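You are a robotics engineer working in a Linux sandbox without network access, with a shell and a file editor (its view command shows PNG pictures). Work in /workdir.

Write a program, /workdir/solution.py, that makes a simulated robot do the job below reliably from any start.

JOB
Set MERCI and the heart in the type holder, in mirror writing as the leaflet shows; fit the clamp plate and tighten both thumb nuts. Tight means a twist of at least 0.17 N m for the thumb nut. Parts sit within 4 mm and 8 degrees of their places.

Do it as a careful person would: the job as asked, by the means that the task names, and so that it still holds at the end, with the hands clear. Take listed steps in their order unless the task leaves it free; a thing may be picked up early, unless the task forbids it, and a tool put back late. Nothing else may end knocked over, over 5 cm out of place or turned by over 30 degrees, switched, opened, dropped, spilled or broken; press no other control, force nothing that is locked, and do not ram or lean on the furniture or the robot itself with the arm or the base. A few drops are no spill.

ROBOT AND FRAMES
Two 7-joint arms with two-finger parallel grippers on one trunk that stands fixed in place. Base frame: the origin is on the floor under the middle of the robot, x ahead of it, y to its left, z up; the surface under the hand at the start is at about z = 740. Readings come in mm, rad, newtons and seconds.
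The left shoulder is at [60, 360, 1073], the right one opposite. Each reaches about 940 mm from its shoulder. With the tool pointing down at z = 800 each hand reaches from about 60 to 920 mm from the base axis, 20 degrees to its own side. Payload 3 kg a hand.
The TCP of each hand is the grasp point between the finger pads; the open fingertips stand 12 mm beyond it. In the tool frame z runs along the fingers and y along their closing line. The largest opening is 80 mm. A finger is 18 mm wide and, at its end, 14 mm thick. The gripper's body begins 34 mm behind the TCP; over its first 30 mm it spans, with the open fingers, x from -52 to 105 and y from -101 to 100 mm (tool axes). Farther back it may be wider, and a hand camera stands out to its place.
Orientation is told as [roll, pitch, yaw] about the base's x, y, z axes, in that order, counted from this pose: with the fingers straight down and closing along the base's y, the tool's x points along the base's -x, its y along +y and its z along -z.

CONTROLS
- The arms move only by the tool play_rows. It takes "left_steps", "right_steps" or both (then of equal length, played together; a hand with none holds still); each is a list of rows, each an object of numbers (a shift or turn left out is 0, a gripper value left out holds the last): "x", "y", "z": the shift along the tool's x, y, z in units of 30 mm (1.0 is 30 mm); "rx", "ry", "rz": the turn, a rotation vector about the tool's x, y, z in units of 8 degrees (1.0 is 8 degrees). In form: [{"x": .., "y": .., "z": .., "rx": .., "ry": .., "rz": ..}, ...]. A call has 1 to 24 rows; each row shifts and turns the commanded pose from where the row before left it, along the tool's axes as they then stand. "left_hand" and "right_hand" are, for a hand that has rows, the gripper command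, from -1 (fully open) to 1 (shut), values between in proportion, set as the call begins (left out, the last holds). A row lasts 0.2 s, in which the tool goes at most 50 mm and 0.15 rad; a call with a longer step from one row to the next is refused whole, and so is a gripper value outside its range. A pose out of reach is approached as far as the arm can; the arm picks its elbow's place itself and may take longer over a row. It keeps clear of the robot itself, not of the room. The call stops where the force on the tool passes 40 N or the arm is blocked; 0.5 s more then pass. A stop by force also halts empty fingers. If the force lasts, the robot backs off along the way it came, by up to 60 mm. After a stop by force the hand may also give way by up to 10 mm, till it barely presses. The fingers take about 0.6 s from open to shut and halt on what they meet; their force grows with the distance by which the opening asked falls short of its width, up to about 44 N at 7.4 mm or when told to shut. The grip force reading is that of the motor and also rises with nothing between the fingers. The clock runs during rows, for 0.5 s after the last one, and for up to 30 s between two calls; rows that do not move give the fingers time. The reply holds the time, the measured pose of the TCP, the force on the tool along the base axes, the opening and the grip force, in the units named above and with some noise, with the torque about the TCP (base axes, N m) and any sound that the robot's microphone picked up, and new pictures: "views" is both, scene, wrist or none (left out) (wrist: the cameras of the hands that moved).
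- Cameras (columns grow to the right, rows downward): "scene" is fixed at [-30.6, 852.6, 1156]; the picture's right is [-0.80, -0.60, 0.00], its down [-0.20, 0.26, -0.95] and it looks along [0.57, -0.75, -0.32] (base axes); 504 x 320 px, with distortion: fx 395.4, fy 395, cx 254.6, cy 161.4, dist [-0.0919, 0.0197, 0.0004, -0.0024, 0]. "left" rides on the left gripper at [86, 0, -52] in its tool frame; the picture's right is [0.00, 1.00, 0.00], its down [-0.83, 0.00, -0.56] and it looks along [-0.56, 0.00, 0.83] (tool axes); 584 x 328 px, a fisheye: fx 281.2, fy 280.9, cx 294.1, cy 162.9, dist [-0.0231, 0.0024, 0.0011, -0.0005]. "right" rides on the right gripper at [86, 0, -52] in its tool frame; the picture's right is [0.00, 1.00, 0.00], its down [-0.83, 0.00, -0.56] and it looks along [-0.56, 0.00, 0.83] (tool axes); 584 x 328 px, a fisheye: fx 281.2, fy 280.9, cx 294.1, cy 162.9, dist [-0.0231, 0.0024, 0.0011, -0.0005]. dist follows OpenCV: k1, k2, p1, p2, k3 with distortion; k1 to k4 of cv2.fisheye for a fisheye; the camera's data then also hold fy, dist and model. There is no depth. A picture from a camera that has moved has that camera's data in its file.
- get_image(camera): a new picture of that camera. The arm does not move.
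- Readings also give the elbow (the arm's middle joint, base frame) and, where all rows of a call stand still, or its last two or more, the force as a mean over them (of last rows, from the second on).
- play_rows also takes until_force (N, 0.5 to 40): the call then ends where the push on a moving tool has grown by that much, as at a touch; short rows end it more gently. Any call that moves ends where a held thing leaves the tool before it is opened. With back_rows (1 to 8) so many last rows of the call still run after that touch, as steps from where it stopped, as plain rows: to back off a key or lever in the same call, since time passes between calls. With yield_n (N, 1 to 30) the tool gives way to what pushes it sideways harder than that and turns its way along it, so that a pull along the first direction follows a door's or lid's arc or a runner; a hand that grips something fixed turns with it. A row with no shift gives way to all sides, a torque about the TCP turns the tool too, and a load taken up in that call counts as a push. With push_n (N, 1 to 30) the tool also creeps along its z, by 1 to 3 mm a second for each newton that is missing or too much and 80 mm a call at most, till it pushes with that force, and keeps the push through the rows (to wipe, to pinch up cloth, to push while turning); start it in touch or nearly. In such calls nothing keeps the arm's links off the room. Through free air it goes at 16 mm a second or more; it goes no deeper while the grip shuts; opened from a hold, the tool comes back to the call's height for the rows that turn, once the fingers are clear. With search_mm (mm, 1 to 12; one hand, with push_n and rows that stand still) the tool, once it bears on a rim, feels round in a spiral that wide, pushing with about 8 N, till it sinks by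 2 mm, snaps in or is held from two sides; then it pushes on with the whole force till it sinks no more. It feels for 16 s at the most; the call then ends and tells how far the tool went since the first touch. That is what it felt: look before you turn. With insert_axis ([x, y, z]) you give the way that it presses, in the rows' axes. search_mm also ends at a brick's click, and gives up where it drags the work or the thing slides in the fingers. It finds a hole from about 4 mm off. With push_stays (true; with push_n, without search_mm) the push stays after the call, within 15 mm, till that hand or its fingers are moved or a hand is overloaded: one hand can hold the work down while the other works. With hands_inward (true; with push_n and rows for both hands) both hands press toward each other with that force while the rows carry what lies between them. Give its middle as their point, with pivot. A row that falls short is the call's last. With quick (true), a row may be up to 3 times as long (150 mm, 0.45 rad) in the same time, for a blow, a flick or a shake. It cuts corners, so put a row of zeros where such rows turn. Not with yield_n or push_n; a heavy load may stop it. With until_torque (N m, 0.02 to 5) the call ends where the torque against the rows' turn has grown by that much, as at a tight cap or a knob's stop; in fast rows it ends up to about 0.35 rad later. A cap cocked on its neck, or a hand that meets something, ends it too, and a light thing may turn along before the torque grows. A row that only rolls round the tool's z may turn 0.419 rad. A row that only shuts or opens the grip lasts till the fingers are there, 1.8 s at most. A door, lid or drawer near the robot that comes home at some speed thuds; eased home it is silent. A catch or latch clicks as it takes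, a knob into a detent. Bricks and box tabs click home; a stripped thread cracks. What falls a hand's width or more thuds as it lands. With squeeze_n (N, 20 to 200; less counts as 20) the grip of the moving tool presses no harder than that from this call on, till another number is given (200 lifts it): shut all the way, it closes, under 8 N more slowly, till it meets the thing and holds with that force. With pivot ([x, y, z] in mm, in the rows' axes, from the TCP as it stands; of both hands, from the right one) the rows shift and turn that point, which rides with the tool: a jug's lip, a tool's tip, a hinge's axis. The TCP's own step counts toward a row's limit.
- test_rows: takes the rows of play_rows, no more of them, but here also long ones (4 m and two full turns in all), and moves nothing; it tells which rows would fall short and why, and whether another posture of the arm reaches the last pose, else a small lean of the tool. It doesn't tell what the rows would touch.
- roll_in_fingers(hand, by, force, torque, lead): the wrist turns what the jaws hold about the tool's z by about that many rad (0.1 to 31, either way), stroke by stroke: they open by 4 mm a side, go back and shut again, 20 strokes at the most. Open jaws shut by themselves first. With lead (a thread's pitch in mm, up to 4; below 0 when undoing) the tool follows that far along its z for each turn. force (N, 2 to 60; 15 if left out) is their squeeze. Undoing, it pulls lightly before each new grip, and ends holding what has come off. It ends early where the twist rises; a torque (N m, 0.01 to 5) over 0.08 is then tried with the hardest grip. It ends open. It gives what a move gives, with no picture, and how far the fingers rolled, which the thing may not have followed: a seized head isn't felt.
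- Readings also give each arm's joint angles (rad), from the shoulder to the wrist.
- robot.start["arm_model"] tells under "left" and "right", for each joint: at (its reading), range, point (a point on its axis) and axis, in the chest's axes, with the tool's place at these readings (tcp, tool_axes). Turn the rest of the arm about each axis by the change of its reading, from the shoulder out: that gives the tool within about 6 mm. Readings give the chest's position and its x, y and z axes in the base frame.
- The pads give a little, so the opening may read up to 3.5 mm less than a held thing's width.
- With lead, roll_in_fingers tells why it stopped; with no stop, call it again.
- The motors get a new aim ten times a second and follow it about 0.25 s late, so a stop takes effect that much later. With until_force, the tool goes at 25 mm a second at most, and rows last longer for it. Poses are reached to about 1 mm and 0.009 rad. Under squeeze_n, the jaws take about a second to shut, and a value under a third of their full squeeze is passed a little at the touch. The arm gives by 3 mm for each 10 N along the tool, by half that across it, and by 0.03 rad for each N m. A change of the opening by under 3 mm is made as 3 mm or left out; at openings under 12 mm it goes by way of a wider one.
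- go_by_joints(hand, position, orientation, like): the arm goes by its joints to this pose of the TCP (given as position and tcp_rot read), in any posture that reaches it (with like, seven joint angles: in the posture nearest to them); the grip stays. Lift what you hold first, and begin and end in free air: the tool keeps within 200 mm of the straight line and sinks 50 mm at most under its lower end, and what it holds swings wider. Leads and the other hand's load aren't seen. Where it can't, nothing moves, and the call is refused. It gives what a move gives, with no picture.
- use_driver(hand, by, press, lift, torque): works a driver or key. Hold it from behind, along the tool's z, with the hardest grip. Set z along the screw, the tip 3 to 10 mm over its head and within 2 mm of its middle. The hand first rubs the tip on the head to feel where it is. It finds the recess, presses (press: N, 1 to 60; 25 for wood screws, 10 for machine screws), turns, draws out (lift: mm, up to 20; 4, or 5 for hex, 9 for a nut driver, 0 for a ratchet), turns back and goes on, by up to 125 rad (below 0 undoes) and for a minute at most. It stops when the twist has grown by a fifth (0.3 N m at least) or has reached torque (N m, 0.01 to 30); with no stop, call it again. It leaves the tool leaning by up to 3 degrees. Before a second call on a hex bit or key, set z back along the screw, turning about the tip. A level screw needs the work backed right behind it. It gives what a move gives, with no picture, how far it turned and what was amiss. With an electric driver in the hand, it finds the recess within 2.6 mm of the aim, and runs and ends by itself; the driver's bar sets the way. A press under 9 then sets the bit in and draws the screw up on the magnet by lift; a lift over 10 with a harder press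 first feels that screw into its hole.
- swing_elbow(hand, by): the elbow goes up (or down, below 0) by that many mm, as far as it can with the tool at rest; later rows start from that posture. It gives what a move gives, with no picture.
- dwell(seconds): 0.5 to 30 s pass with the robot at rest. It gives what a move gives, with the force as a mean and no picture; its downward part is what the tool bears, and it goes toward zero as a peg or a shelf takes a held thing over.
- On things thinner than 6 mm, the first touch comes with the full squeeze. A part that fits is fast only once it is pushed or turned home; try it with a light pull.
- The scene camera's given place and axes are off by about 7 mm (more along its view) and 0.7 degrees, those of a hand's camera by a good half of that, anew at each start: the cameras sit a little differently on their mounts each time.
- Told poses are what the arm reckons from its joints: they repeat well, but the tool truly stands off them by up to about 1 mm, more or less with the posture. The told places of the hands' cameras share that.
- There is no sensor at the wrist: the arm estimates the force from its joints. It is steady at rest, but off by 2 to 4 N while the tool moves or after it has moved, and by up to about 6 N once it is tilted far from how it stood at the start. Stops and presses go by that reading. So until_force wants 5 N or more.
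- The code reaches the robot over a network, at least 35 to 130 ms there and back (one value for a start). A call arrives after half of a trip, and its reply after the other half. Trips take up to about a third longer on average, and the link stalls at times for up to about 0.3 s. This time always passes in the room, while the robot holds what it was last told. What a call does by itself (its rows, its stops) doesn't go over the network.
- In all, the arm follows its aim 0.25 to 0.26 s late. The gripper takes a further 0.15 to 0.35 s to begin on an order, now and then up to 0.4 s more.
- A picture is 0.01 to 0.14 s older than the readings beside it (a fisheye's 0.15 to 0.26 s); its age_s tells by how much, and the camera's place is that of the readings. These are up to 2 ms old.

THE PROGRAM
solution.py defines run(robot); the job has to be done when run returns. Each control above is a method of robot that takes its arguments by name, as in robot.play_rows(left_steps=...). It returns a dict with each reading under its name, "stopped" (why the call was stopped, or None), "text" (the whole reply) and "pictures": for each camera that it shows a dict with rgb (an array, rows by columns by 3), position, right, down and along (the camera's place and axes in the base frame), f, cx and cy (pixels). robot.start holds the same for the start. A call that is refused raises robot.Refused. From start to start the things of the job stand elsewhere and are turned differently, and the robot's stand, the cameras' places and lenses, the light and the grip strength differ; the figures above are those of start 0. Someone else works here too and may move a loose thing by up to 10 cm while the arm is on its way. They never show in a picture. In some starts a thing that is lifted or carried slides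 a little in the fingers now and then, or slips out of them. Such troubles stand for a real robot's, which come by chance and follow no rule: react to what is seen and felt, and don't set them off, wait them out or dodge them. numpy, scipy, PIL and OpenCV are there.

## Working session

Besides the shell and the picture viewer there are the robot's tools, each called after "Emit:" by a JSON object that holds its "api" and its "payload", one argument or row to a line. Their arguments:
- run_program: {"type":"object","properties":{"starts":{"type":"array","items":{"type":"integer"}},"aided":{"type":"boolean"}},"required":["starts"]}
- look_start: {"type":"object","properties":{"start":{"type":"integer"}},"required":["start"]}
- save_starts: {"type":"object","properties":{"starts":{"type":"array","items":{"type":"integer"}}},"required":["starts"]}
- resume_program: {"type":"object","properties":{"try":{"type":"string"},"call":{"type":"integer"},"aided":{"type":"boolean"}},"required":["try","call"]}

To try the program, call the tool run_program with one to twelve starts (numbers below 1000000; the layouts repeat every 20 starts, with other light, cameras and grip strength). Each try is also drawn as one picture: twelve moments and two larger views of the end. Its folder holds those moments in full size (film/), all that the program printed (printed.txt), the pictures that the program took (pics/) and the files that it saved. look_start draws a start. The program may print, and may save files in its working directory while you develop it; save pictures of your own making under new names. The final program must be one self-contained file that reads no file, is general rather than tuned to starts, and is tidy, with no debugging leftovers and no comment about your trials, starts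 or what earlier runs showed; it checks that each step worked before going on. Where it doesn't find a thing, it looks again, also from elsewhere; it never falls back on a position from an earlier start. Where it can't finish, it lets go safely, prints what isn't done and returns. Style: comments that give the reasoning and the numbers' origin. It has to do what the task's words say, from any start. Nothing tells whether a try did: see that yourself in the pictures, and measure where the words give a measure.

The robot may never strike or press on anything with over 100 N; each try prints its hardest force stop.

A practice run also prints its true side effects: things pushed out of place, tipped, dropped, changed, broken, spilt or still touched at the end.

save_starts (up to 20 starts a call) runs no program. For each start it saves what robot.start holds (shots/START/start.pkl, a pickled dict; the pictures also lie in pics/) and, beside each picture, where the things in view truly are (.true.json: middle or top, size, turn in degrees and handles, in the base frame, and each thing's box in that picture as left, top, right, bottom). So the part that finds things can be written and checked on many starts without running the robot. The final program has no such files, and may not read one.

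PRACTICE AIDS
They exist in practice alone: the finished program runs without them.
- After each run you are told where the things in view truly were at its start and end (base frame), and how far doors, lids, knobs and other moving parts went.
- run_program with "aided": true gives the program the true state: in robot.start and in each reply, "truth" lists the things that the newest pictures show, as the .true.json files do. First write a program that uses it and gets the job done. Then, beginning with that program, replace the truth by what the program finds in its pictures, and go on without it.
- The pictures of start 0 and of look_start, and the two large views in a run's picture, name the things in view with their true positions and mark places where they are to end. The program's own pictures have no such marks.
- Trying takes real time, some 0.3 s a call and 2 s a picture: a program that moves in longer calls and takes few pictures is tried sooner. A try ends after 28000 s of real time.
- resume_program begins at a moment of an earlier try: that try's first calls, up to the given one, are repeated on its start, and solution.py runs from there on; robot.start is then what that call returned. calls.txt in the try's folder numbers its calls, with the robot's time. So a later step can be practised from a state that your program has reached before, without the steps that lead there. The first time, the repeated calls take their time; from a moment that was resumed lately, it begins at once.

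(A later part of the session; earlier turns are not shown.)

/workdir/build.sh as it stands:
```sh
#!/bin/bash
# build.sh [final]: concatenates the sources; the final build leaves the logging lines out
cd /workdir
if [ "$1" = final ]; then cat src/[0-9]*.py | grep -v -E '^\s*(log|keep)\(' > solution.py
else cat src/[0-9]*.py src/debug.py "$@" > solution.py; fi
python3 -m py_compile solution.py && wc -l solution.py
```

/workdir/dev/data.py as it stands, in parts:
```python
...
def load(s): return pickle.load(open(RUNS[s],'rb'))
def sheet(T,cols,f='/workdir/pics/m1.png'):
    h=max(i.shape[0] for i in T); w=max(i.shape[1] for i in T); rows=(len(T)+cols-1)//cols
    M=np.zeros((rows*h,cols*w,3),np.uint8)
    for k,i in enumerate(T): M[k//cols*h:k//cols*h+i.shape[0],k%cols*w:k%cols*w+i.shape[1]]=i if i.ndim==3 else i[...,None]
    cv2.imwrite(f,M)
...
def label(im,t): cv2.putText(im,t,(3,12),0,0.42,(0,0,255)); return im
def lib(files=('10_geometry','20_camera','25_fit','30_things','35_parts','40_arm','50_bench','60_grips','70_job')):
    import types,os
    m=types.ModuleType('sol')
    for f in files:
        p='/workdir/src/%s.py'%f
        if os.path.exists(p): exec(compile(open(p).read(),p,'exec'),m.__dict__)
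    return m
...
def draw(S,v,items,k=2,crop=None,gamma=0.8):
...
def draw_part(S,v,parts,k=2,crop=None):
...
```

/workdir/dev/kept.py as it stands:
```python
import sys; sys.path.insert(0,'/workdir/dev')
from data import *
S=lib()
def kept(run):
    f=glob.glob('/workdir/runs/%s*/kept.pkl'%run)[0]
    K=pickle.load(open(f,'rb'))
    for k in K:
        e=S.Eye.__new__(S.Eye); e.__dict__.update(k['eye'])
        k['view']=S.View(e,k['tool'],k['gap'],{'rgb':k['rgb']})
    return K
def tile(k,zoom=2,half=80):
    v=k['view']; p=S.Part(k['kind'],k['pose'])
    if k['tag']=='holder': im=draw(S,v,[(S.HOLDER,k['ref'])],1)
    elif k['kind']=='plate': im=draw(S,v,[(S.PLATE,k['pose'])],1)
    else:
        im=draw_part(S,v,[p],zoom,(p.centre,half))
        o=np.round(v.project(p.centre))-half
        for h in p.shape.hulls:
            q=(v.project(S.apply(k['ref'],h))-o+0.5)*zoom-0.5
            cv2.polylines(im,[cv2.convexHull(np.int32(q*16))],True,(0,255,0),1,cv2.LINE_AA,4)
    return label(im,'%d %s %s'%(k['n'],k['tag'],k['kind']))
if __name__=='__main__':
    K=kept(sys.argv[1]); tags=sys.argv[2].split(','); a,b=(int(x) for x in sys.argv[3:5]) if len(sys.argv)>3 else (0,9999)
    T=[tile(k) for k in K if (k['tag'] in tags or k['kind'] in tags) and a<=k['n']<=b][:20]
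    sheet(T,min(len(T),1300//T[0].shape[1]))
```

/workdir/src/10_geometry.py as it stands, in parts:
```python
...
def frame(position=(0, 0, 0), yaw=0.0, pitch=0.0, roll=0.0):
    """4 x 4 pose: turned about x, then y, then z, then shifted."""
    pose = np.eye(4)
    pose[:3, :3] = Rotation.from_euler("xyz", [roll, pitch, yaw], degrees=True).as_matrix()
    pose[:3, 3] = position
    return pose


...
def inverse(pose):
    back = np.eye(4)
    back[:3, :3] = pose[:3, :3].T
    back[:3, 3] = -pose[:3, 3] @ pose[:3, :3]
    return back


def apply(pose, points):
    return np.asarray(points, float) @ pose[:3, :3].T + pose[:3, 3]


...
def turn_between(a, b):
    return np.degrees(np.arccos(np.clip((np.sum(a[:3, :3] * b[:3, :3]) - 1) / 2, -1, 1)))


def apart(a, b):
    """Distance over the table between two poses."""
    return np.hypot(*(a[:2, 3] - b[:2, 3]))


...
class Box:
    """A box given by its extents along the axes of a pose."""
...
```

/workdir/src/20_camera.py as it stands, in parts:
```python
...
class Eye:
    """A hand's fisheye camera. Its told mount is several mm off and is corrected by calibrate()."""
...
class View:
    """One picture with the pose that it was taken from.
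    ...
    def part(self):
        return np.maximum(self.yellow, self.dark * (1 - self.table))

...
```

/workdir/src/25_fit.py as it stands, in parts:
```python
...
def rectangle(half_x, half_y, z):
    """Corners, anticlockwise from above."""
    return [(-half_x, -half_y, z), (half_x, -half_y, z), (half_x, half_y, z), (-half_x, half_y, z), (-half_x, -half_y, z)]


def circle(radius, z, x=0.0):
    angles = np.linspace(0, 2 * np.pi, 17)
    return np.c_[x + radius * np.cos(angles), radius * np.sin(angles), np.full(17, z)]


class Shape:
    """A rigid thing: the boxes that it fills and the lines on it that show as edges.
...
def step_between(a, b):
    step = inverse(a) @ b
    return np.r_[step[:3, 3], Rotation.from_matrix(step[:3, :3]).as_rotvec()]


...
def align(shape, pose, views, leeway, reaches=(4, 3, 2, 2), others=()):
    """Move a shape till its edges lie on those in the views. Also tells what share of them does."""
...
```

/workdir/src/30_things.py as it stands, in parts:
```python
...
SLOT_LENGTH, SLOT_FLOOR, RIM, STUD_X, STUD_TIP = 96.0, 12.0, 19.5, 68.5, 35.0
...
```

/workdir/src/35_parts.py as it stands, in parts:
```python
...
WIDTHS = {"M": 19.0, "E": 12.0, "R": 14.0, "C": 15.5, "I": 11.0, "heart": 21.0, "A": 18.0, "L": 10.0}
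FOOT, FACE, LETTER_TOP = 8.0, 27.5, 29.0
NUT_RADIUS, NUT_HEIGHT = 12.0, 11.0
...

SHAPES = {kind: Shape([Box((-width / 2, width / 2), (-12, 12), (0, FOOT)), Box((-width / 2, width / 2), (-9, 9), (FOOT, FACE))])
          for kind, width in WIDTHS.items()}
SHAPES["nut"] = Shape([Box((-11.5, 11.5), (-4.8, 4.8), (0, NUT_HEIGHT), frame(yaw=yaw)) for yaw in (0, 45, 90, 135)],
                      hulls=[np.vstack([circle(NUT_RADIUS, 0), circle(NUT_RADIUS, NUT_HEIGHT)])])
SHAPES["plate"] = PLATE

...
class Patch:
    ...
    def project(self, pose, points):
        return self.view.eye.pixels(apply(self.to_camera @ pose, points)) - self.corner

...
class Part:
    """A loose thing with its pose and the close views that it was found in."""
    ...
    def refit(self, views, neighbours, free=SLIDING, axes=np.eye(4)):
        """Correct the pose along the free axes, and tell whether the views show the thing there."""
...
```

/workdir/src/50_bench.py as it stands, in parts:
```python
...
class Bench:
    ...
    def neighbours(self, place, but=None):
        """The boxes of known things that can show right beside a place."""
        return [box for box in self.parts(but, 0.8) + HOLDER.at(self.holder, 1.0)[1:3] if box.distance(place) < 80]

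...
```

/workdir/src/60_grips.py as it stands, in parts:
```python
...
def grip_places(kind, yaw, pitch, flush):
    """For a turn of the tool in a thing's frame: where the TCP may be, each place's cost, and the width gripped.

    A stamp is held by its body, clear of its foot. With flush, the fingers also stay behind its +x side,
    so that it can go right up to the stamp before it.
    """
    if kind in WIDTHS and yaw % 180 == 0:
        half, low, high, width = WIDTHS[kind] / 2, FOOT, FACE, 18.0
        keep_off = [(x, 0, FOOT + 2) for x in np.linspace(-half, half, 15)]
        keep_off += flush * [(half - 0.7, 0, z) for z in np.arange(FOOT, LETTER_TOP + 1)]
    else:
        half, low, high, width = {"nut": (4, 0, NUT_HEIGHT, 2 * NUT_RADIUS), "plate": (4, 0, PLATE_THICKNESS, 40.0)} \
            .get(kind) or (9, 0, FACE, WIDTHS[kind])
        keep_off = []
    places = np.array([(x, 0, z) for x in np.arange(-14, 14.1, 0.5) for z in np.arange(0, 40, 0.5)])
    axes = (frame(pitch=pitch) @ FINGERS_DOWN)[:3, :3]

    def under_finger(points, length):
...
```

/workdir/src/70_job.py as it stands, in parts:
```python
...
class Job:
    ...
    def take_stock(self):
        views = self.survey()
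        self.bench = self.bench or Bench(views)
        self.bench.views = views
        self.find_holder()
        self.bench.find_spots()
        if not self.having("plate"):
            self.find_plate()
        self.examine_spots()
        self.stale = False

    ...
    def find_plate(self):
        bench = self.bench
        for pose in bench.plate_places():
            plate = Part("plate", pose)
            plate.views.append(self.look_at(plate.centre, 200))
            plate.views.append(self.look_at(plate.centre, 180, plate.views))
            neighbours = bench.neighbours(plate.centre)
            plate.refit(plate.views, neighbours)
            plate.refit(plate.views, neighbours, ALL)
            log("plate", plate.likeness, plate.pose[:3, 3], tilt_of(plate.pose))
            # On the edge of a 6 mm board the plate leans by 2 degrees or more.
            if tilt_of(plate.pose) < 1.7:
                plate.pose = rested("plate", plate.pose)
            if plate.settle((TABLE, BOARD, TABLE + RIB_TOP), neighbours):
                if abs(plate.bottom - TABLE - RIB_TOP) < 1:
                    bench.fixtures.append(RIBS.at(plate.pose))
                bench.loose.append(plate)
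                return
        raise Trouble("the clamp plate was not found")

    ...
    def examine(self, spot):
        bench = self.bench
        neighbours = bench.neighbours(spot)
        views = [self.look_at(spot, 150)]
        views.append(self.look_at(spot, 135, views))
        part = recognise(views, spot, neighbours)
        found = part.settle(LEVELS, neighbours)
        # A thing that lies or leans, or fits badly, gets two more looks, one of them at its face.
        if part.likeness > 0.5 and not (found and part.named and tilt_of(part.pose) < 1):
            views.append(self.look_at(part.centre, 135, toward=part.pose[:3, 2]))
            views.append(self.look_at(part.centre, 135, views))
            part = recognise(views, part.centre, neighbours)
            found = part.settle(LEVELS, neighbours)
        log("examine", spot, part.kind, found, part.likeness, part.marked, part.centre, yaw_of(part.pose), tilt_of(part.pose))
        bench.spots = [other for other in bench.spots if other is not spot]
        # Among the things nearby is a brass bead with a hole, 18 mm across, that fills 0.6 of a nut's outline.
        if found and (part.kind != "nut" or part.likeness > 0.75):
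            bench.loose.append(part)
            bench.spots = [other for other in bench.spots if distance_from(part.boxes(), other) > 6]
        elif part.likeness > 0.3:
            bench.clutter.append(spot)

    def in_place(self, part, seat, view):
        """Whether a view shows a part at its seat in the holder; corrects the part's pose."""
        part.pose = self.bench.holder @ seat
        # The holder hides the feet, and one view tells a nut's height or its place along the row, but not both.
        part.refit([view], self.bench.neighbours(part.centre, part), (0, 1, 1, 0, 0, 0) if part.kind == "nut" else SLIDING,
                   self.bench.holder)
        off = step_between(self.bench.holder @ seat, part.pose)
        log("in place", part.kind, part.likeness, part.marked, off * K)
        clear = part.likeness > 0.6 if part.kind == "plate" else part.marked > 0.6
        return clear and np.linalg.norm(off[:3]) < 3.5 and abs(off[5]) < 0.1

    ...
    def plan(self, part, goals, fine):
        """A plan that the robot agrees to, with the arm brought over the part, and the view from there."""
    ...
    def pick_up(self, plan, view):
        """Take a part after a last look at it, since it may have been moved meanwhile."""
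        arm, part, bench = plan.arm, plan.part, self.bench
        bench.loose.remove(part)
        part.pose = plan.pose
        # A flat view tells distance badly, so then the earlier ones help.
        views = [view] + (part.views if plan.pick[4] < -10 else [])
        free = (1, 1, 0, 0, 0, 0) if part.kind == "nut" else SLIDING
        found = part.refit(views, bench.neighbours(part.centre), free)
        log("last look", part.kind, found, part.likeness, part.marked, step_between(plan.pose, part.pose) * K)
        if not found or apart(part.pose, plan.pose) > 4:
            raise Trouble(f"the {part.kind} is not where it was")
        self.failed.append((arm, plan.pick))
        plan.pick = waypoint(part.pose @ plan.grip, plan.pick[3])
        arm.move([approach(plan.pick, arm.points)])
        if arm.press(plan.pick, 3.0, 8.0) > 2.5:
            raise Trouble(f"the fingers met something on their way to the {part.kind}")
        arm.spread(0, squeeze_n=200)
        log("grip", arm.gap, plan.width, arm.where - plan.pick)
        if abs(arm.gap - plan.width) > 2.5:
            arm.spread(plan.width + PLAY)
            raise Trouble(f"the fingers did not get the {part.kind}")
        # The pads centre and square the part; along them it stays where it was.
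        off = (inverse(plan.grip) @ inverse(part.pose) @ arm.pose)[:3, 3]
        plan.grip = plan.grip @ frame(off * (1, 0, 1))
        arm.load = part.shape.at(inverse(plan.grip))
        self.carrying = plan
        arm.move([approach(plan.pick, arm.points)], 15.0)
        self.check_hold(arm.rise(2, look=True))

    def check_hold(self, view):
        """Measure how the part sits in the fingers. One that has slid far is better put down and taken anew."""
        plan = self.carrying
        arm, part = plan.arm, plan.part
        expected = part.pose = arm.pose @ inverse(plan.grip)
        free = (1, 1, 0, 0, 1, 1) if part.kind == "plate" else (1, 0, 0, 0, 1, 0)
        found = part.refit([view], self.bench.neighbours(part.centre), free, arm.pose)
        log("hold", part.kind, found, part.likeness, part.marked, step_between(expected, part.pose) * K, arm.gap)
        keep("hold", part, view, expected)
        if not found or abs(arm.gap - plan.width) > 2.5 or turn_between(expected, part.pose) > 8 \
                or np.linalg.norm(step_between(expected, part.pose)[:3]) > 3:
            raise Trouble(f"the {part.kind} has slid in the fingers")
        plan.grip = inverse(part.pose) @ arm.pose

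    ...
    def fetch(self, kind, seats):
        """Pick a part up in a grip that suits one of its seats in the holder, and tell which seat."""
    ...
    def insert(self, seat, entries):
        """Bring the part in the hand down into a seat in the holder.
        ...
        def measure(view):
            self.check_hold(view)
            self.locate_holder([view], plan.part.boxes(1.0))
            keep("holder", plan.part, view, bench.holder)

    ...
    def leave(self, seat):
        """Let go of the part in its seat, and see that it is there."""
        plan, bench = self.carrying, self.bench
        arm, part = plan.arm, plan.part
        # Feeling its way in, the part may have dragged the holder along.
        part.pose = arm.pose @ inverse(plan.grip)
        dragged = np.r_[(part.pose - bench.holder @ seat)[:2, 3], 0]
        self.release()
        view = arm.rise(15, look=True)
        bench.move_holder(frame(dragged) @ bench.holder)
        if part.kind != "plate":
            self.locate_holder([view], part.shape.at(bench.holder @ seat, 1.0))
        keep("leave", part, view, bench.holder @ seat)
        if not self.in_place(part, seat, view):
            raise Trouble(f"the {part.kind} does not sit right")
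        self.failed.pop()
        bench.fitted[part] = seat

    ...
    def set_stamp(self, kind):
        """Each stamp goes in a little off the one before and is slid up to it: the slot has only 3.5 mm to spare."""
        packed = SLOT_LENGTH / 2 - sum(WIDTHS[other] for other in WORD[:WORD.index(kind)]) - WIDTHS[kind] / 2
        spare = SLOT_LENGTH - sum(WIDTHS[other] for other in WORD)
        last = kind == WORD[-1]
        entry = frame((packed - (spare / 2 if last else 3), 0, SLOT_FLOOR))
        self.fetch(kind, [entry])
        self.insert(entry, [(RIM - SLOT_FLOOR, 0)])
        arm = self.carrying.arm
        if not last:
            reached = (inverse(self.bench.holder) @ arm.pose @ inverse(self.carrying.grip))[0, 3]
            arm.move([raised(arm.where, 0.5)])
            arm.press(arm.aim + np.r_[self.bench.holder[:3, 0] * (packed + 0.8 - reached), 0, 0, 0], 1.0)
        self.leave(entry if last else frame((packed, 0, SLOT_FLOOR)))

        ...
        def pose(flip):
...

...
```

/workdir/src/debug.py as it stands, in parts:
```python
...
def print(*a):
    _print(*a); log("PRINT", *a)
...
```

View /workdir/pics/m1.png

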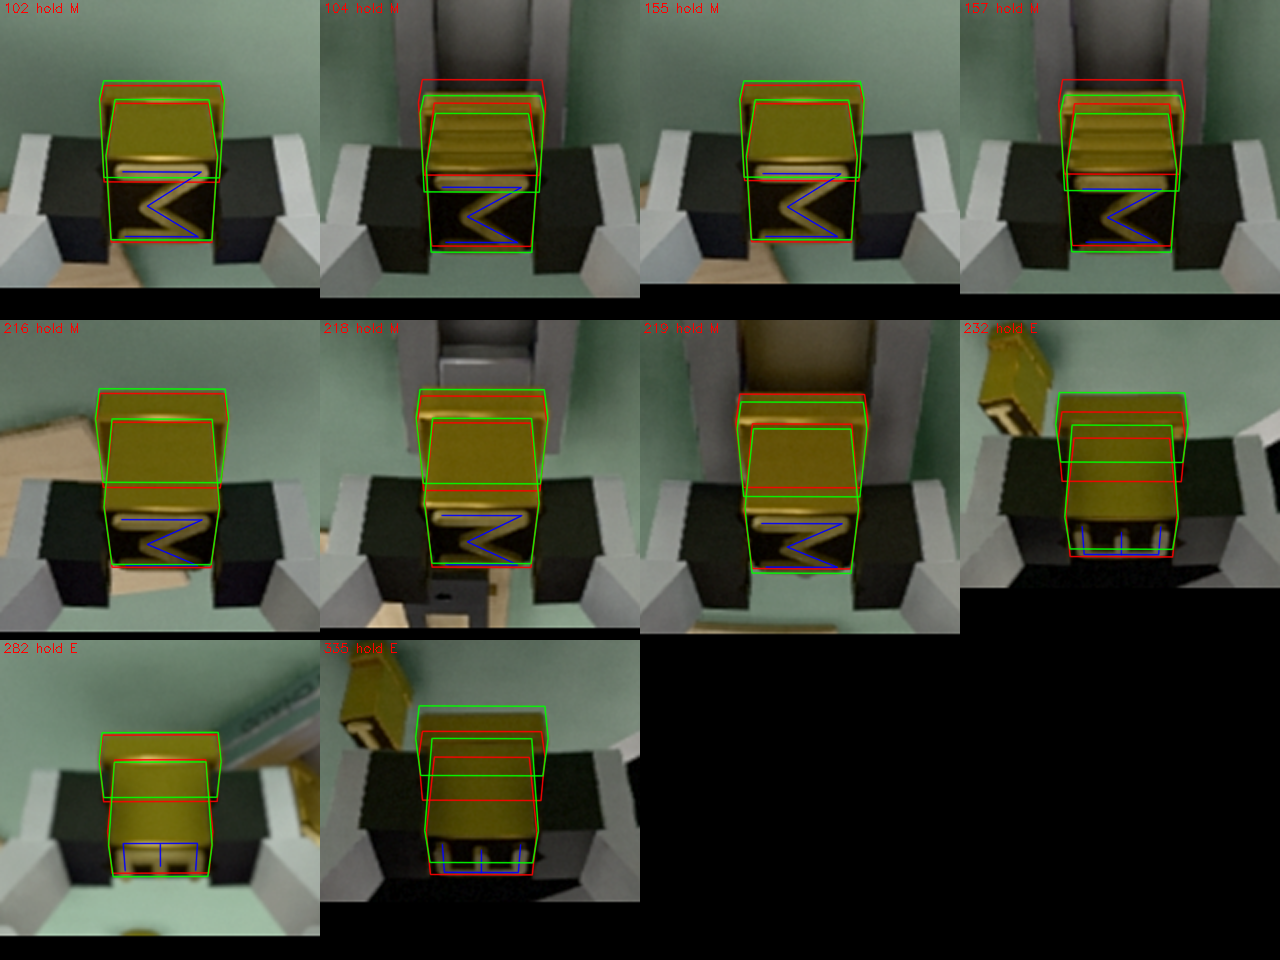

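```bash
cd /workdir; cat > dev/h1.py <<'EOF'
from kept import *
K=[k for k in kept('016') if k['tag']=='hold']
def shape(kind):
    w=S.WIDTHS[kind]/2
    lines=[S.rectangle(w,12,0),S.rectangle(w,12,8),S.rectangle(w,9,27.5)]
    for sx in (1,-1):
        for sy in (1,-1): lines+=[[(sx*w,sy*12,0),(sx*w,sy*12,8)],[(sx*w,sy*9,8),(sx*w,sy*9,27.5)]]
    return S.Shape(S.SHAPES[kind].boxes,lines,1.5)
T=[];last=None
for k in K:
    v=k['view']
    if last is None or k['n']-last>3: rel=S.inverse(k['tool'])@k['ref']
    last=k['n']
    ref=k['tool']@rel; sh=shape(k['kind'])
    p,share=S.align(sh,ref,[v],np.array([2,0.3,2,1e-5,0.06,1e-5]),(5,3,2,2))
    print(k['n'],k['kind'],round(share,2),S.step_between(ref,p)*[1,1,1,57,57,57])
    c=S.apply(ref,(0,0,14))
    if len(T)<12: T.append(label(draw(S,v,[(sh,ref,(0,255,0)),(sh,p)],3,(c,54)),str(k['n'])))
sheet(T,4)
EOF
cd dev; python3 h1.py
```

```text
102 M 0.92 [ 0.29 -0.04  0.37  0.    0.35  0.  ]
104 M 0.95 [ 0.29  0.02  0.2  -0.    0.59  0.  ]
155 M 0.96 [ 0.04 -0.08  0.55 -0.    0.62  0.  ]
157 M 0.84 [-0.36 -0.    0.64 -0.    1.17  0.  ]
216 M 0.96 [-0.59 -0.03  1.49  0.   -0.96 -0.  ]
218 M 0.9 [-0.65  0.01  1.52  0.   -0.82  0.  ]
219 M 0.93 [-0.49 -0.01  1.21 -0.   -0.38  0.  ]
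232 E 0.95 [-0.07 -0.08  0.31 -0.    0.28  0.  ]
282 E 0.96 [-0.61  0.02 -0.21  0.    0.05  0.  ]
335 E 0.96 [ 1.18 -0.03  0.59 -0.    0.14  0.  ]
401 E 0.96 [-0.65 -0.02 -0.38 -0.    0.4  -0.  ]
454 E 0.98 [ 0.53  0.    0.95 -0.    0.29 -0.  ]
456 E 0.79 [ 0.28 -0.    0.83 -0.    0.64 -0.  ]
505 E 0.95 [-0.74  0.   -0.17  0.    0.14  0.  ]
507 E 0.86 [-0.46  0.    0.32 -0.    0.42 -0.  ]
508 E 0.6 [ 1.05 -0.    0.38  0.   -2.33  0.  ]
1270 C 0.98 [-0.24 -0.01  0.49  0.    0.11 -0.  ]
1272 C 1.0 [-0.31 -0.07  0.38  0.    0.59  0.  ]
```

View /workdir/pics/m1.png

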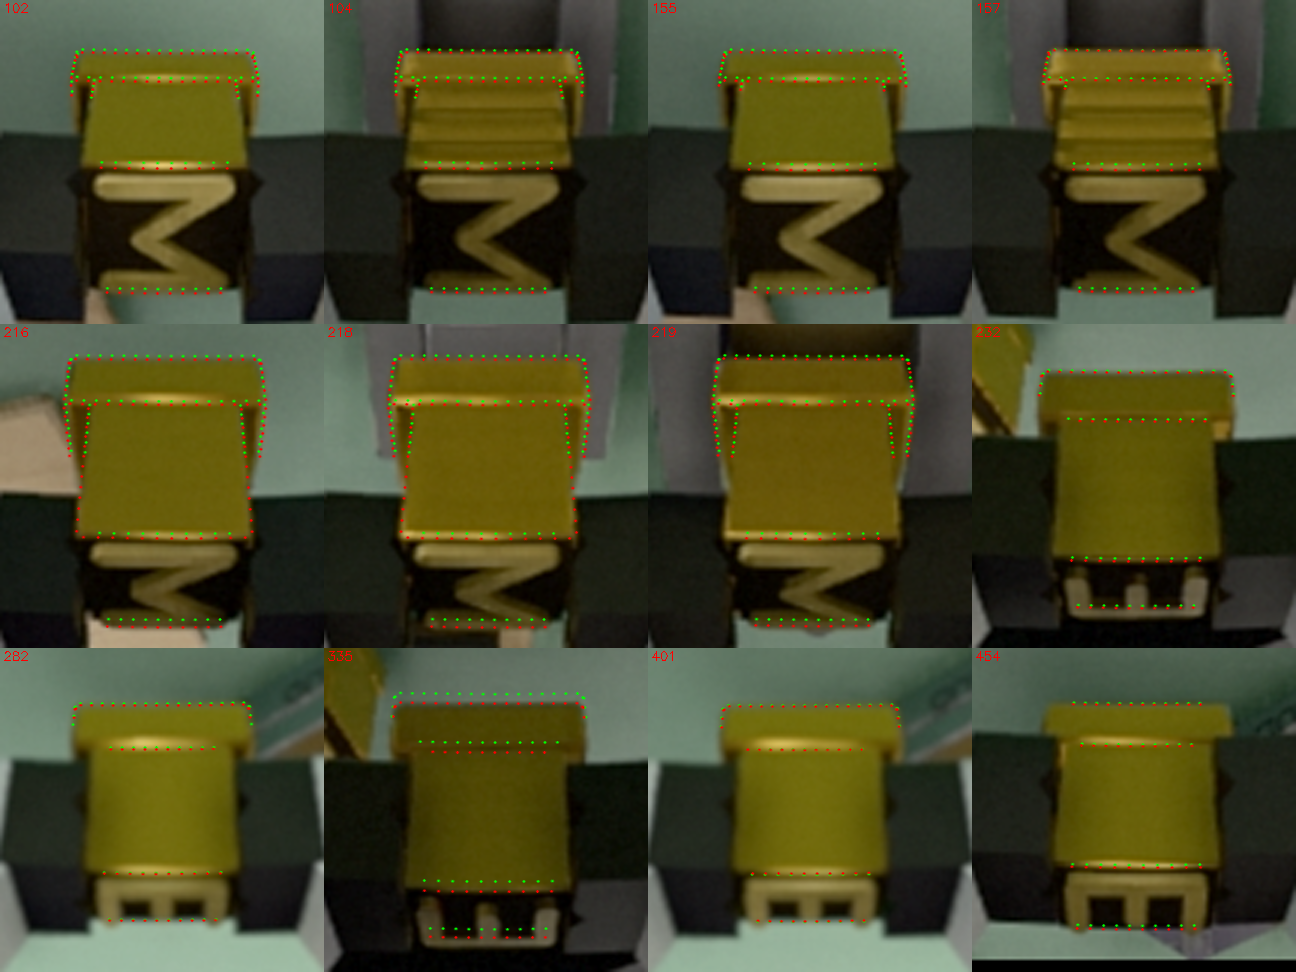

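```bash
cd /workdir; sed -n 71,150p runs/016_start4/log.txt; sed -n 500,520p runs/016_start4/calls.txt | cut -c1-200; python3 dev/kept.py 016 hold,holder,leave 440 1300
```

```text
 373   618 holder 0.90 [-2.8 -0.2 -0.0 0.0 -0.0 -2.2]
 373   618 in place M 0.82 0.93 [-2.2 -0.2 0.0 -0.0 -0.0 1.6]
 377   625 examine [337.0 7.0 750.0] E True 0.87 0.83 [341.4 8.9 753.8] 139.09 0.00
 387   649 examine [385.0 -263.0 750.0] L False 0.59 0.60 [405.3 -270.3 743.3] -3.76 91.27
 391   657 examine [424.0 334.0 750.0] A False 0.01 0.73 [423.2 307.0 747.0] -92.30 0.00
 391   657 STEP set the stamp E
 391   657 plan E True right [338.4 11.5 764.5 -40.9 -0.0 0.0] [410.9 9.8 776.5 87.8 0.0 -0.0] [4.0 -0.0 24.5]
 396   668 last look E True 0.93 0.90 [-1.1 0.6 -0.0 0.0 0.0 -1.6]
 399   674 grip 17.60 18.00 [-0.1 -0.4 -0.2 0.1 0.1 -0.0]
 401   676 hold E True 0.98 0.47 [-1.7 -0.0 0.3 0.0 10.6 0.0] 17.60
 401   676 PRINT Trying to set the stamp E: the E has slid in the fingers.
 438   727 holder 0.87 [-3.3 -0.7 -0.0 0.0 -0.0 -2.4]
 438   727 in place M 0.80 0.96 [-2.2 0.4 -0.0 -0.0 -0.0 1.6]
 442   734 examine [337.0 7.0 750.0] E True 0.83 0.83 [341.4 9.4 753.8] 138.27 0.00
 446   741 examine [385.0 -260.0 750.0] E False 0.00 0.41 [376.1 -276.6 730.1] 177.17 64.17
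 446   741 STEP set the stamp E
 446   741 plan E True left [337.7 12.8 764.0 -41.7 10.0 0.0] [410.2 9.3 776.0 87.6 10.0 -0.0] [5.0 -0.0 24.0]
 449   746 last look E True 0.93 0.96 [-1.0 0.2 -0.0 0.0 0.0 0.0]
 452   752 grip 17.60 18.00 [0.0 0.6 -0.2 -0.0 0.2 0.1]
 454   754 hold E True 0.99 0.78 [-0.8 0.0 0.1 0.0 2.5 -0.0] 17.60
 456   759 hold E True 0.96 0.54 [-2.3 0.0 0.2 0.0 9.8 0.0] 17.60
 456   759 PRINT Trying to set the stamp E: the E has slid in the fingers.
 493   813 holder 0.84 [-2.8 2.7 -0.0 0.0 0.0 -2.2]
 493   813 in place M 0.80 0.92 [-2.0 -0.2 0.0 0.0 0.0 1.6]
 497   820 examine [340.0 13.0 750.0] E True 0.86 0.88 [341.7 9.3 753.8] 137.44 0.00
 497   820 STEP set the stamp E
 497   820 plan E True right [337.3 13.3 764.5 -42.6 20.0 0.0] [410.7 7.8 776.5 87.8 20.0 -0.0] [6.0 -0.0 24.5]
 500   826 last look E True 0.90 0.96 [-0.3 0.6 0.0 -0.0 -0.0 0.8]
 503   831 grip 17.90 18.00 [0.3 0.0 -0.0 -0.3 -0.2 -0.1]
 505   833 hold E True 0.94 0.87 [-1.3 -0.0 -0.3 0.0 1.6 -0.0] 17.90
 507   838 hold E True 0.96 0.82 [-0.6 -0.0 0.1 0.0 1.6 -0.0] 17.90
 507   838 holder 0.96 [-0.0 -0.1 -0.0 0.0 -0.0 -0.1]
 508   840 hold E True 0.96 0.86 [6.1 0.0 0.2 -0.0 -13.1 0.0] 17.90
 508   840 PRINT Trying to set the stamp E: the E has slid in the fingers.
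 544   893 holder 0.85 [2.9 -1.3 -0.0 0.0 -0.0 2.7]
 544   893 in place M 0.01 0.39 [-0.1 -4.2 0.0 -0.0 0.0 -4.9]
 544   893 in place M 0.29 0.11 [-1.3 3.4 0.0 -0.0 0.0 -9.8]
 552   913 examine [334.0 16.0 750.0] heart False 0.77 0.32 [333.2 16.1 754.8] -128.77 79.02
 556   921 examine [385.0 -263.0 750.0] heart False 0.00 0.52 [386.7 -273.6 720.4] 4.36 66.88
 560   929 examine [424.0 334.0 750.0] A False 0.03 0.93 [425.8 307.4 748.9] -86.21 11.31
 570   948 examine [484.0 -479.0 750.0] L False 0.55 0.59 [482.1 -479.6 748.1] 125.17 63.00
 580   966 examine [433.0 634.0 750.0] L True 0.60 0.65 [435.3 627.9 754.1] 153.91 69.12
 590   984 examine [430.0 -590.0 750.0] nut False 0.65 0.05 [429.4 -589.4 751.5] 39.38 0.00
 600  1002 examine [511.0 667.0 750.0] heart False 0.56 -0.00 [521.9 703.2 762.5] -79.76 90.00
 633  1026 examine [571.0 667.0 750.0] heart False 0.63 0.14 [548.5 725.7 776.4] 1.51 85.50
 637  1033 examine [373.0 718.0 750.0] C False 0.39 0.00 [371.6 723.1 747.8] 89.18 90.00
 648  1053 examine [484.0 -647.0 750.0] heart False 0.63 0.59 [483.5 -643.0 751.8] -61.40 41.85
 658  1074 examine [517.0 712.0 750.0] heart False 0.55 0.50 [523.7 724.4 770.0] 32.92 90.00
 667  1094 examine [571.0 709.0 750.0] heart False 0.56 0.45 [551.5 704.7 756.5] 163.22 90.00
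 667  1094 STEP set the stamp M
 667  1094 PRINT Trying to set the stamp M: the M was not found.
 698  1136 holder 0.83 [-3.1 -0.0 -0.0 0.0 -0.0 -2.3]
 702  1143 examine [337.0 52.0 750.0] I True 0.89 0.87 [338.6 52.9 753.8] 66.04 0.00
 710  1159 examine [334.0 16.0 750.0] heart False 0.76 0.01 [334.5 15.4 751.1] 51.50 98.05
 742  1171 examine [316.0 187.0 750.0] R True 0.84 0.70 [318.2 190.7 753.8] 171.79 0.00
 746  1178 examine [562.0 160.0 750.0] heart True 0.82 0.90 [562.3 159.3 753.8] -125.73 0.00
 750  1186 examine [301.0 -131.0 750.0] nut True 0.81 0.95 [300.7 -133.1 751.5] 8.89 0.00
 754  1192 examine [493.0 -152.0 750.0] nut True 0.94 0.96 [493.9 -157.5 745.5] 83.37 0.00
 834  1198 PRINT Trying to set the stamp M: no hand can get a close look at a thing.
 866  1253 holder 0.86 [-0.2 -1.0 -0.0 0.0 0.0 -2.4]
 874  1273 examine [334.0 19.0 750.0] heart False 0.77 0.35 [333.1 15.7 754.7] -130.91 79.49
 888  1307 examine [319.0 256.0 750.0] C True 0.85 0.73 [325.1 255.1 753.8] 89.57 0.00
 896  1326 examine [487.0 262.0 750.0] L True 0.69 0.72 [485.1 258.3 759.8] -88.69 0.00
 904  1346 examine [424.0 310.0 750.0] A True 0.75 0.90 [421.4 308.5 762.4] -89.13 11.56
 913  1369 examine [484.0 -479.0 750.0] heart False 0.40 0.56 [481.9 -470.8 744.3] 35.68 53.33
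 923  1386 examine [433.0 631.0 750.0] M False 0.66 -0.03 [437.6 624.5 749.5] -87.27 90.00
 933  1405 examine [430.0 -587.0 750.0] heart True 0.61 0.70 [431.0 -591.3 748.0] 132.14 28.68
 943  1423 examine [508.0 670.0 750.0] heart False 0.57 0.47 [523.4 699.7 766.0] 129.28 58.94
 951  1438 examine [568.0 670.0 750.0] heart False 0.58 0.00 [539.4 730.6 763.1] 28.95 98.05
 961  1455 examine [487.0 -647.0 750.0] heart True 0.60 0.72 [482.7 -643.3 751.9] -142.24 45.39
 971  1474 examine [514.0 712.0 750.0] heart False 0.58 0.00 [522.1 743.1 767.5] -158.06 80.14
 979  1489 examine [571.0 712.0 750.0] heart False 0.64 0.01 [540.1 774.7 776.2] 178.62 86.00
 979  1489 STEP set the stamp M
 979  1489 PRINT Trying to set the stamp M: the M was not found.
1010  1531 holder 0.93 [-2.9 -0.3 -0.0 0.0 -0.0 -2.2]
1014  1539 examine [340.0 52.0 750.0] I True 0.89 0.87 [338.6 52.7 753.8] 66.81 0.00
1022  1554 examine [334.0 16.0 750.0] heart False 0.75 0.00 [334.3 15.3 751.1] -130.14 98.05
1072  1570 PRINT Trying to set the stamp M: the right arm did not get where it was sent (None).
1106  1612 holder 0.91 [-3.3 -0.9 -0.0 0.0 0.0 -2.4]
1114  1632 examine [334.0 16.0 750.0] heart False 0.78 0.35 [333.2 16.0 754.7] -130.81 79.31
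500 825.7 s play_rows
501 826.6 s play_rows
502 829.9 s play_rows
503 830.9 s play_rows
504 832.3 s play_rows
505 833.4 s play_rows
506 833.6 s test_rows
507 838.0 s play_rows
508 840.1 s play_rows
509 841.4 s play_rows
510 841.6 s test_rows
511 845.8 s play_rows
512 851.3 s play_rows
513 852.5 s play_rows
514 853.8 s play_rows
515 855.4 s play_rows
516 855.6 s test_rows
517 858.6 s play_rows
518 860.2 s play_rows
519 860.4 s test_rows
520 862.0 s play_rows
```

View /workdir/pics/m1.png

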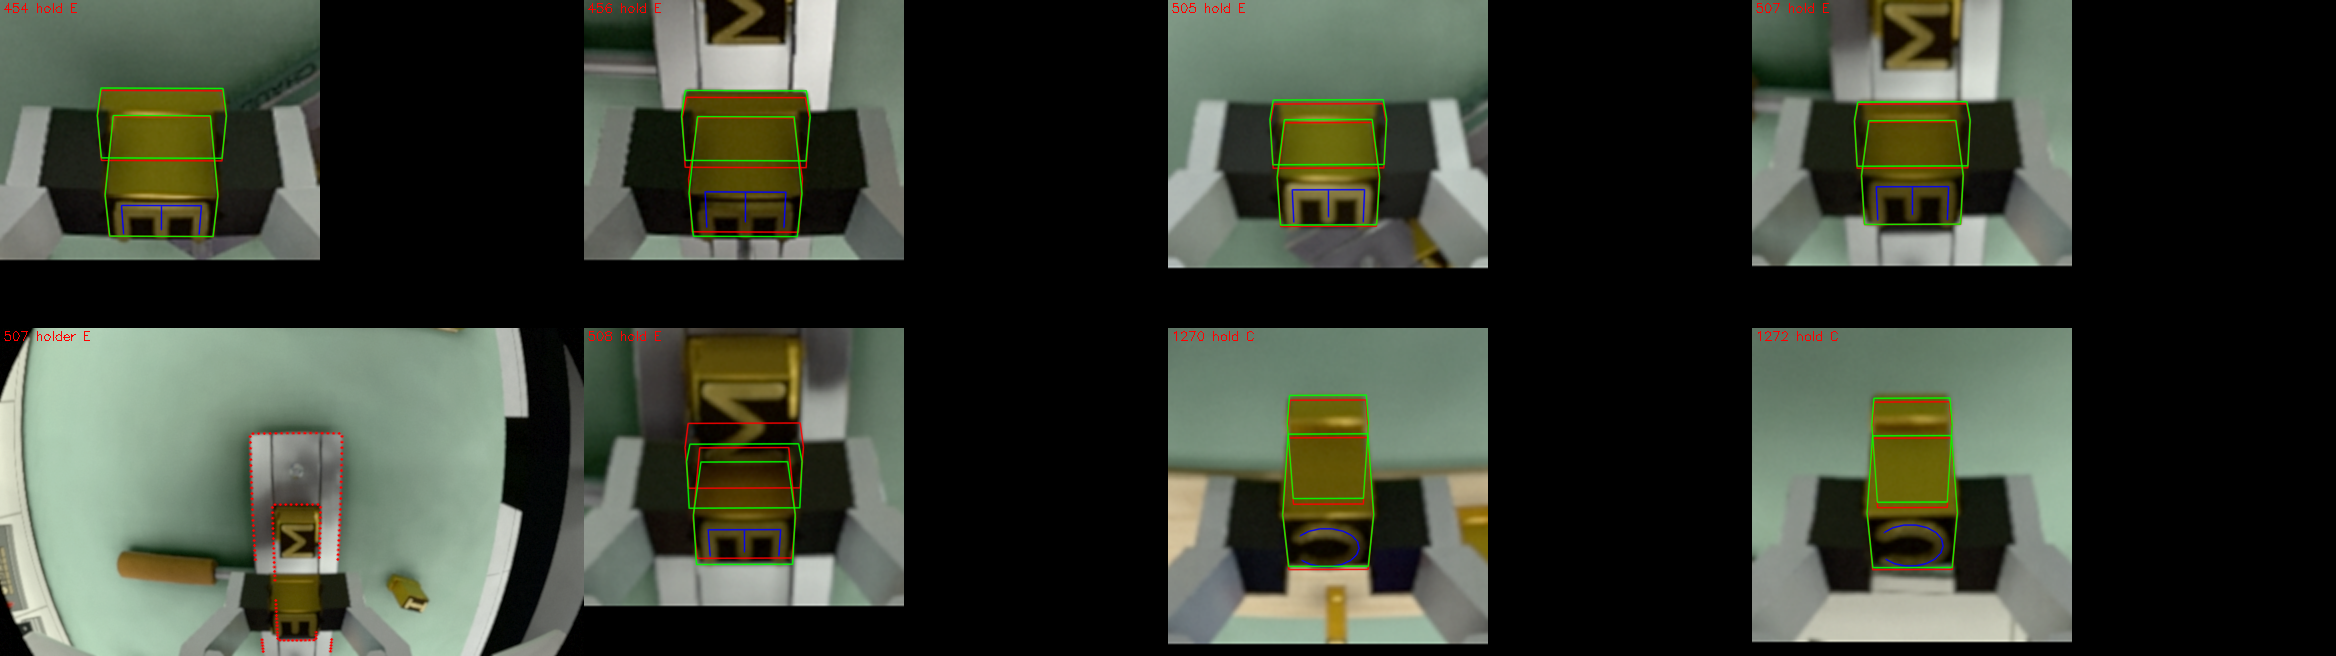

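```bash
cd /workdir; df -h . | tail -1; ls runs/016_start4/pics | head -5; python3 - <<'EOF'
import re
def sub(f,a,b,n=1):
    s=open(f).read(); assert a in s,(f,a); open(f,'w').write(s.replace(a,b,n))
sub('src/35_parts.py','''SHAPES = {kind: Shape([Box((-width / 2, width / 2), (-12, 12), (0, FOOT)), Box((-width / 2, width / 2), (-9, 9), (FOOT, FACE))])
          for kind, width in WIDTHS.items()}
SHAPES["nut"] = Shape([Box((-11.5, 11.5), (-4.8, 4.8), (0, NUT_HEIGHT), frame(yaw=yaw)) for yaw in (0, 45, 90, 135)],
                      hulls=[np.vstack([circle(NUT_RADIUS, 0), circle(NUT_RADIUS, NUT_HEIGHT)])])
''','''
def stamp_shape(half):
    foot, ledge, waist, face = (rectangle(half, *size) for size in ((12, 0), (12, FOOT), (9, FOOT), (9, FACE)))
    return Shape([Box((-half, half), (-12, 12), (0, FOOT)), Box((-half, half), (-9, 9), (FOOT, FACE))],
                 [foot, ledge, face, *zip(foot[1:], ledge[1:]), *zip(waist[1:], face[1:])], 1.5)


SHAPES = {kind: stamp_shape(width / 2) for kind, width in WIDTHS.items()}
SHAPES["nut"] = Shape([Box((-11.5, 11.5), (-4.8, 4.8), (0, NUT_HEIGHT), frame(yaw=yaw)) for yaw in (0, 45, 90, 135)],
                      [circle(NUT_RADIUS, 0), circle(NUT_RADIUS, NUT_HEIGHT), circle(3, NUT_HEIGHT)], 1.2,
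                      hulls=[np.vstack([circle(NUT_RADIUS, 0), circle(NUT_RADIUS, NUT_HEIGHT)])])
''')
sub('src/60_grips.py','half - 0.7','half - 1.5')
sub('src/70_job.py','''        expected = part.pose = arm.pose @ inverse(plan.grip)
        free = (1, 1, 0, 0, 1, 1) if part.kind == "plate" else (1, 0, 0, 0, 1, 0)
        found = part.refit([view], self.bench.neighbours(part.centre), free, arm.pose)
        log("hold", part.kind, found, part.likeness, part.marked, step_between(expected, part.pose) * K, arm.gap)
        keep("hold", part, view, expected)
        if not found or abs(arm.gap - plan.width) > 2.5 or turn_between(expected, part.pose) > 8 \\
                or np.linalg.norm(step_between(expected, part.pose)[:3]) > 3:
''','''        expected = arm.pose @ inverse(plan.grip)
        # Brass mirrors what is near, so edges tell more than colours. The pads let it slide along them and turn on them.
        closing = np.abs(plan.grip[:3, 1])
        leeway = np.r_[2 - 1.7 * closing, 0.005 + 0.055 * closing]
        part.pose, share = align(part.shape, expected, [view], leeway, (5, 3, 2, 2))
        log("hold", part.kind, share, step_between(expected, part.pose) * K, arm.gap)
        keep("hold", part, [view], expected)
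        if share < 0.5 or abs(arm.gap - plan.width) > 2.5 or turn_between(expected, part.pose) > 5 \\
                or np.linalg.norm(step_between(expected, part.pose)[:3]) > 3:
''')
sub('src/70_job.py','''keep("holder", plan.part, view, bench.holder)''','''keep("holder", plan.part, [view], bench.holder)''')
sub('src/70_job.py','''        keep("leave", part, view, bench.holder @ seat)
''','')
sub('src/70_job.py','''        log("in place", part.kind, part.likeness, part.marked, off * K)
''','''        log("in place", part.kind, part.likeness, part.marked, off * K)
        keep("place", part, [view], self.bench.holder @ seat)
''')
sub('src/70_job.py','''        bench.spots = [other for other in bench.spots if other is not spot]
''','''        keep("examine", part, views, frame(spot), neighbours)
        bench.spots = [other for other in bench.spots if other is not spot]
''')
sub('src/70_job.py','''            # On the edge of a 6 mm''','''            keep("plate", plate, plate.views, pose, neighbours)
            # On the edge of a 6 mm''')
sub('src/70_job.py','''        if not found or apart(part.pose, plan.pose) > 4:''','''        keep("last", part, views, plan.pose)
        if not found or apart(part.pose, plan.pose) > 4:''')
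sub('src/70_job.py','''        self.bench.views = views
''','''        self.bench.views = views
        keep("survey", None, views, None)
''')
sub('src/70_job.py','''        entry = frame((packed - (spare / 2 if last else 3), 0, SLOT_FLOOR))
        self.fetch(kind, [entry])
        self.insert(entry, [(RIM - SLOT_FLOOR, 0)])''','''        entry = frame((packed - (spare / 2 if last else 6), 0, SLOT_FLOOR))
        self.fetch(kind, [entry])
        self.insert(entry, [(LETTER_TOP, -2.5 * last), (RIM - SLOT_FLOOR, 0)])''')
sub('src/70_job.py','packed + 0.8 - reached','packed + 1.2 - reached')
EOF
cat > src/debug.py <<'EOF'

import pickle, time
K = np.r_[1, 1, 1, 57.3, 57.3, 57.3]
KEPT = []
T0 = time.time()
MAX_TROUBLES = 4
class Abort(Exception): pass
def fmt(a):
    if isinstance(a, (float, np.floating)): return "%.2f" % a
    if isinstance(a, np.ndarray): return "[" + " ".join("%.1f" % v for v in a.ravel()) + "]"
    return str(a)
def log(*a):
    with open("log.txt", "a") as f: f.write("%4d %5.0f " % (ROBOT.n, ROBOT.t) + " ".join(map(fmt, a)) + "\n")
_view_init = View.__init__
def _init(self, eye, tool, gap, picture):
    _view_init(self, eye, tool, gap, picture)
    self.n, self.side = ROBOT.n, [k for k, p in ROBOT.last["pictures"].items() if p is picture][0]
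View.__init__ = _init
def keep(tag, part, views, ref, boxes=()):
    KEPT.append(dict(tag=tag, n=ROBOT.n, kind=part and part.kind, pose=part and part.pose.copy(), ref=ref, boxes=[(b.low, b.high, b.pose) for b in boxes],
                     views=[dict(n=v.n, side=v.side, tool=v.tool, gap=v.gap, eye=dict(v.eye.__dict__)) for v in views]))
class Spy:
    def __init__(self, robot): self.r, self.n, self.t, self.troubles, self.spent = robot, 0, 0, 0, 0
    def __getattr__(self, name):
        f = getattr(self.r, name)
        if name in ("start", "Refused"): return f
        def g(**k):
            self.n += 1
            t0 = time.time(); r = f(**k); self.spent += time.time() - t0
            self.t = r.get("t", self.t) or self.t; self.last = r
            if name == "test_rows" and "fall short" in r["text"]: log("   test:", list(k)[0][:5], r["text"][:300].replace("\n", " "))
            if r.get("stopped") and "until_force" not in k: log("   stopped:", name, r["stopped"])
            return r
        return g
_run, _print = run, print
def print(*a):
    _print(*a); log("PRINT", *a)
    ROBOT.troubles += a[0].startswith("Trying")
    if ROBOT.troubles >= MAX_TROUBLES: raise Abort
def run(robot):
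    global ROBOT
    ROBOT = Spy(robot)
    try: _run(ROBOT)
    except Abort: _print("ABORTED")
    finally:
        log("real time", time.time() - T0, "in calls", ROBOT.spent)
        pickle.dump(KEPT, open("kept.pkl", "wb"))
EOF
cat > dev/kept.py <<'EOF'
import sys; sys.path.insert(0,'/workdir/dev')
from data import *
S=lib()
class Kept(dict):
    def __missing__(self,key):
        if key=='V':
            V=[]
            for d in self['views']:
                e=S.Eye.__new__(S.Eye); e.__dict__.update(d['eye'])
                rgb=cv2.imread('%s/pics/%03d_%s.png'%(self['dir'],d['n'],d['side']))[:,:,::-1].copy()
                v=S.View(e,d['tool'],d['gap'],{'rgb':rgb}); v.n=d['n']; v.side=d['side']; V.append(v)
            return V
        if key=='B': return [S.Box(*np.c_[l,h],p) for l,h,p in self['boxes']]
        raise KeyError(key)
def kept(run):
    out=[]
    for f in sorted(glob.glob('/workdir/runs/%s/kept.pkl'%(run if '_' in run else run+'*'))):
        out+=[Kept(k,dir=f[:-9],run=f.split('/')[3]) for k in pickle.load(open(f,'rb'))]
    return out
def tiles(k,zoom=2,half=64):
    T=[]
    for v in k['V']:
        if k['tag']=='survey': im=draw(S,v,[],1)
        elif k['tag']=='holder': im=draw(S,v,[(S.HOLDER,k['ref'])],1)
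        elif k['kind']=='plate': im=draw(S,v,[(S.PLATE,k['ref'],(0,255,0)),(S.PLATE,k['pose'])],1)
        else:
            p=S.Part(k['kind'],k['pose']); c=k['ref'][:3,3] if k['tag']=='examine' else p.centre
            im=draw_part(S,v,[p],zoom,(c,half)); o=np.round(v.project(c))-half
            for h in p.shape.hulls if k['tag']!='examine' else []:
                q=(v.project(S.apply(k['ref'],h))-o+0.5)*zoom-0.5
                cv2.polylines(im,[cv2.convexHull(np.int32(q*16))],True,(0,255,0),1,cv2.LINE_AA,4)
        T.append(label(im,'%s %d %s %s'%(k['run'].replace('start',''),v.n,k['tag'],k['kind'])))
    return T
if __name__=='__main__':
    K=kept(sys.argv[1]); tags=sys.argv[2].split(','); a,b=(int(x) for x in sys.argv[3:5]) if len(sys.argv)>3 else (0,9999)
    T=[t for k in K if (k['tag'] in tags or '%s:%s'%(k['tag'],k['kind']) in tags) and a<=k['n']<=b for t in tiles(k)][:25]
    sheet(T,min(len(T),1300//max(t.shape[1] for t in T)))
EOF
./build.sh
```

```text
/dev/vda        252G  2.1G   80G   3% /
000_left.json
000_left.png
000_right.json
000_right.png
000_scene.json
1818 solution.py
```

Emit:
{"api": "run_program", "payload": {
  "starts": [4],
  "aided": true
}}

```text
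start 4: the program ran to its end; ended at 835 s after 475 calls; force stops 0; side effects: none; picture: runs/017_start4/film.png
truly, at the start (base frame, mm): type holder middle [463.0, 32.0, 757.0], turned -92.0 degrees; heart stamp middle [563.0, 159.0, 754.0], turned -125.0 degrees; letter i stamp middle [338.0, 53.0, 754.0], turned -115.0 degrees; letter c stamp middle [325.0, 255.0, 754.0], turned 89.0 degrees; letter r stamp middle [319.0, 191.0, 754.0], turned 171.0 degrees; letter e stamp middle [340.0, 10.0, 754.0], turned 136.0 degrees; letter m stamp middle [357.0, 431.0, 754.0], turned -18.0 degrees; clamp plate middle [386.0, -218.0, 756.0], turned -92.0 degrees; thumb nut middle [301.0, -133.0, 751.0], turned -47.0 degrees; thumb nut middle [495.0, -158.0, 746.0], turned -166.0 degrees; letter a stamp middle [424.0, 311.0, 760.0], turned -90.0 degrees; letter l stamp middle [486.0, 259.0, 760.0], turned -90.0 degrees; type board middle [455.0, 285.0, 743.0], turned -90.0 degrees; small flower middle [434.0, 627.0, 758.0], turned -22.0 degrees; small flower middle [368.0, 593.0, 758.0], turned -56.0 degrees; small peg board middle [400.0, 660.0, 750.0], turned -90.0 degrees
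truly, at the end (base frame, mm): type holder middle [461.0, 22.0, 757.0], turned -93.0 degrees; heart stamp middle [563.0, 159.0, 754.0], turned -125.0 degrees; letter i stamp middle [338.0, 53.0, 754.0], turned -115.0 degrees; letter e stamp middle [411.0, 30.0, 758.0], turned 107.0 degrees; letter m stamp middle [408.0, -13.0, 766.0], turned -93.0 degrees; clamp plate middle [386.0, -218.0, 756.0], turned -92.0 degrees; thumb nut middle [301.0, -133.0, 751.0], turned -47.0 degrees; thumb nut middle [495.0, -158.0, 746.0], turned -166.0 degrees; clamp rest middle [356.0, -217.0, 747.0], turned -92.0 degrees; end knob middle [428.0, -587.0, 755.0], turned -90.0 degrees; small bead middle [428.0, -533.0, 754.0], turned -90.0 degrees; type board middle [456.0, 285.0, 743.0], turned -90.0 degrees; new bead middle [428.0, -641.0, 757.0], turned -90.0 degrees; cracked bead middle [482.0, -587.0, 757.0], turned -90.0 degrees; small bead middle [428.0, -479.0, 754.0], turned -90.0 degrees; small bead middle [482.0, -533.0, 754.0], turned -90.0 degrees
Trying to set the stamp M: the M was not found.
Trying to set the stamp E: the E has slid in the fingers.
Trying to set the stamp E: the E does not sit right.
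Trying to set the stamp E: no hand can take the E.
ABORTED
```

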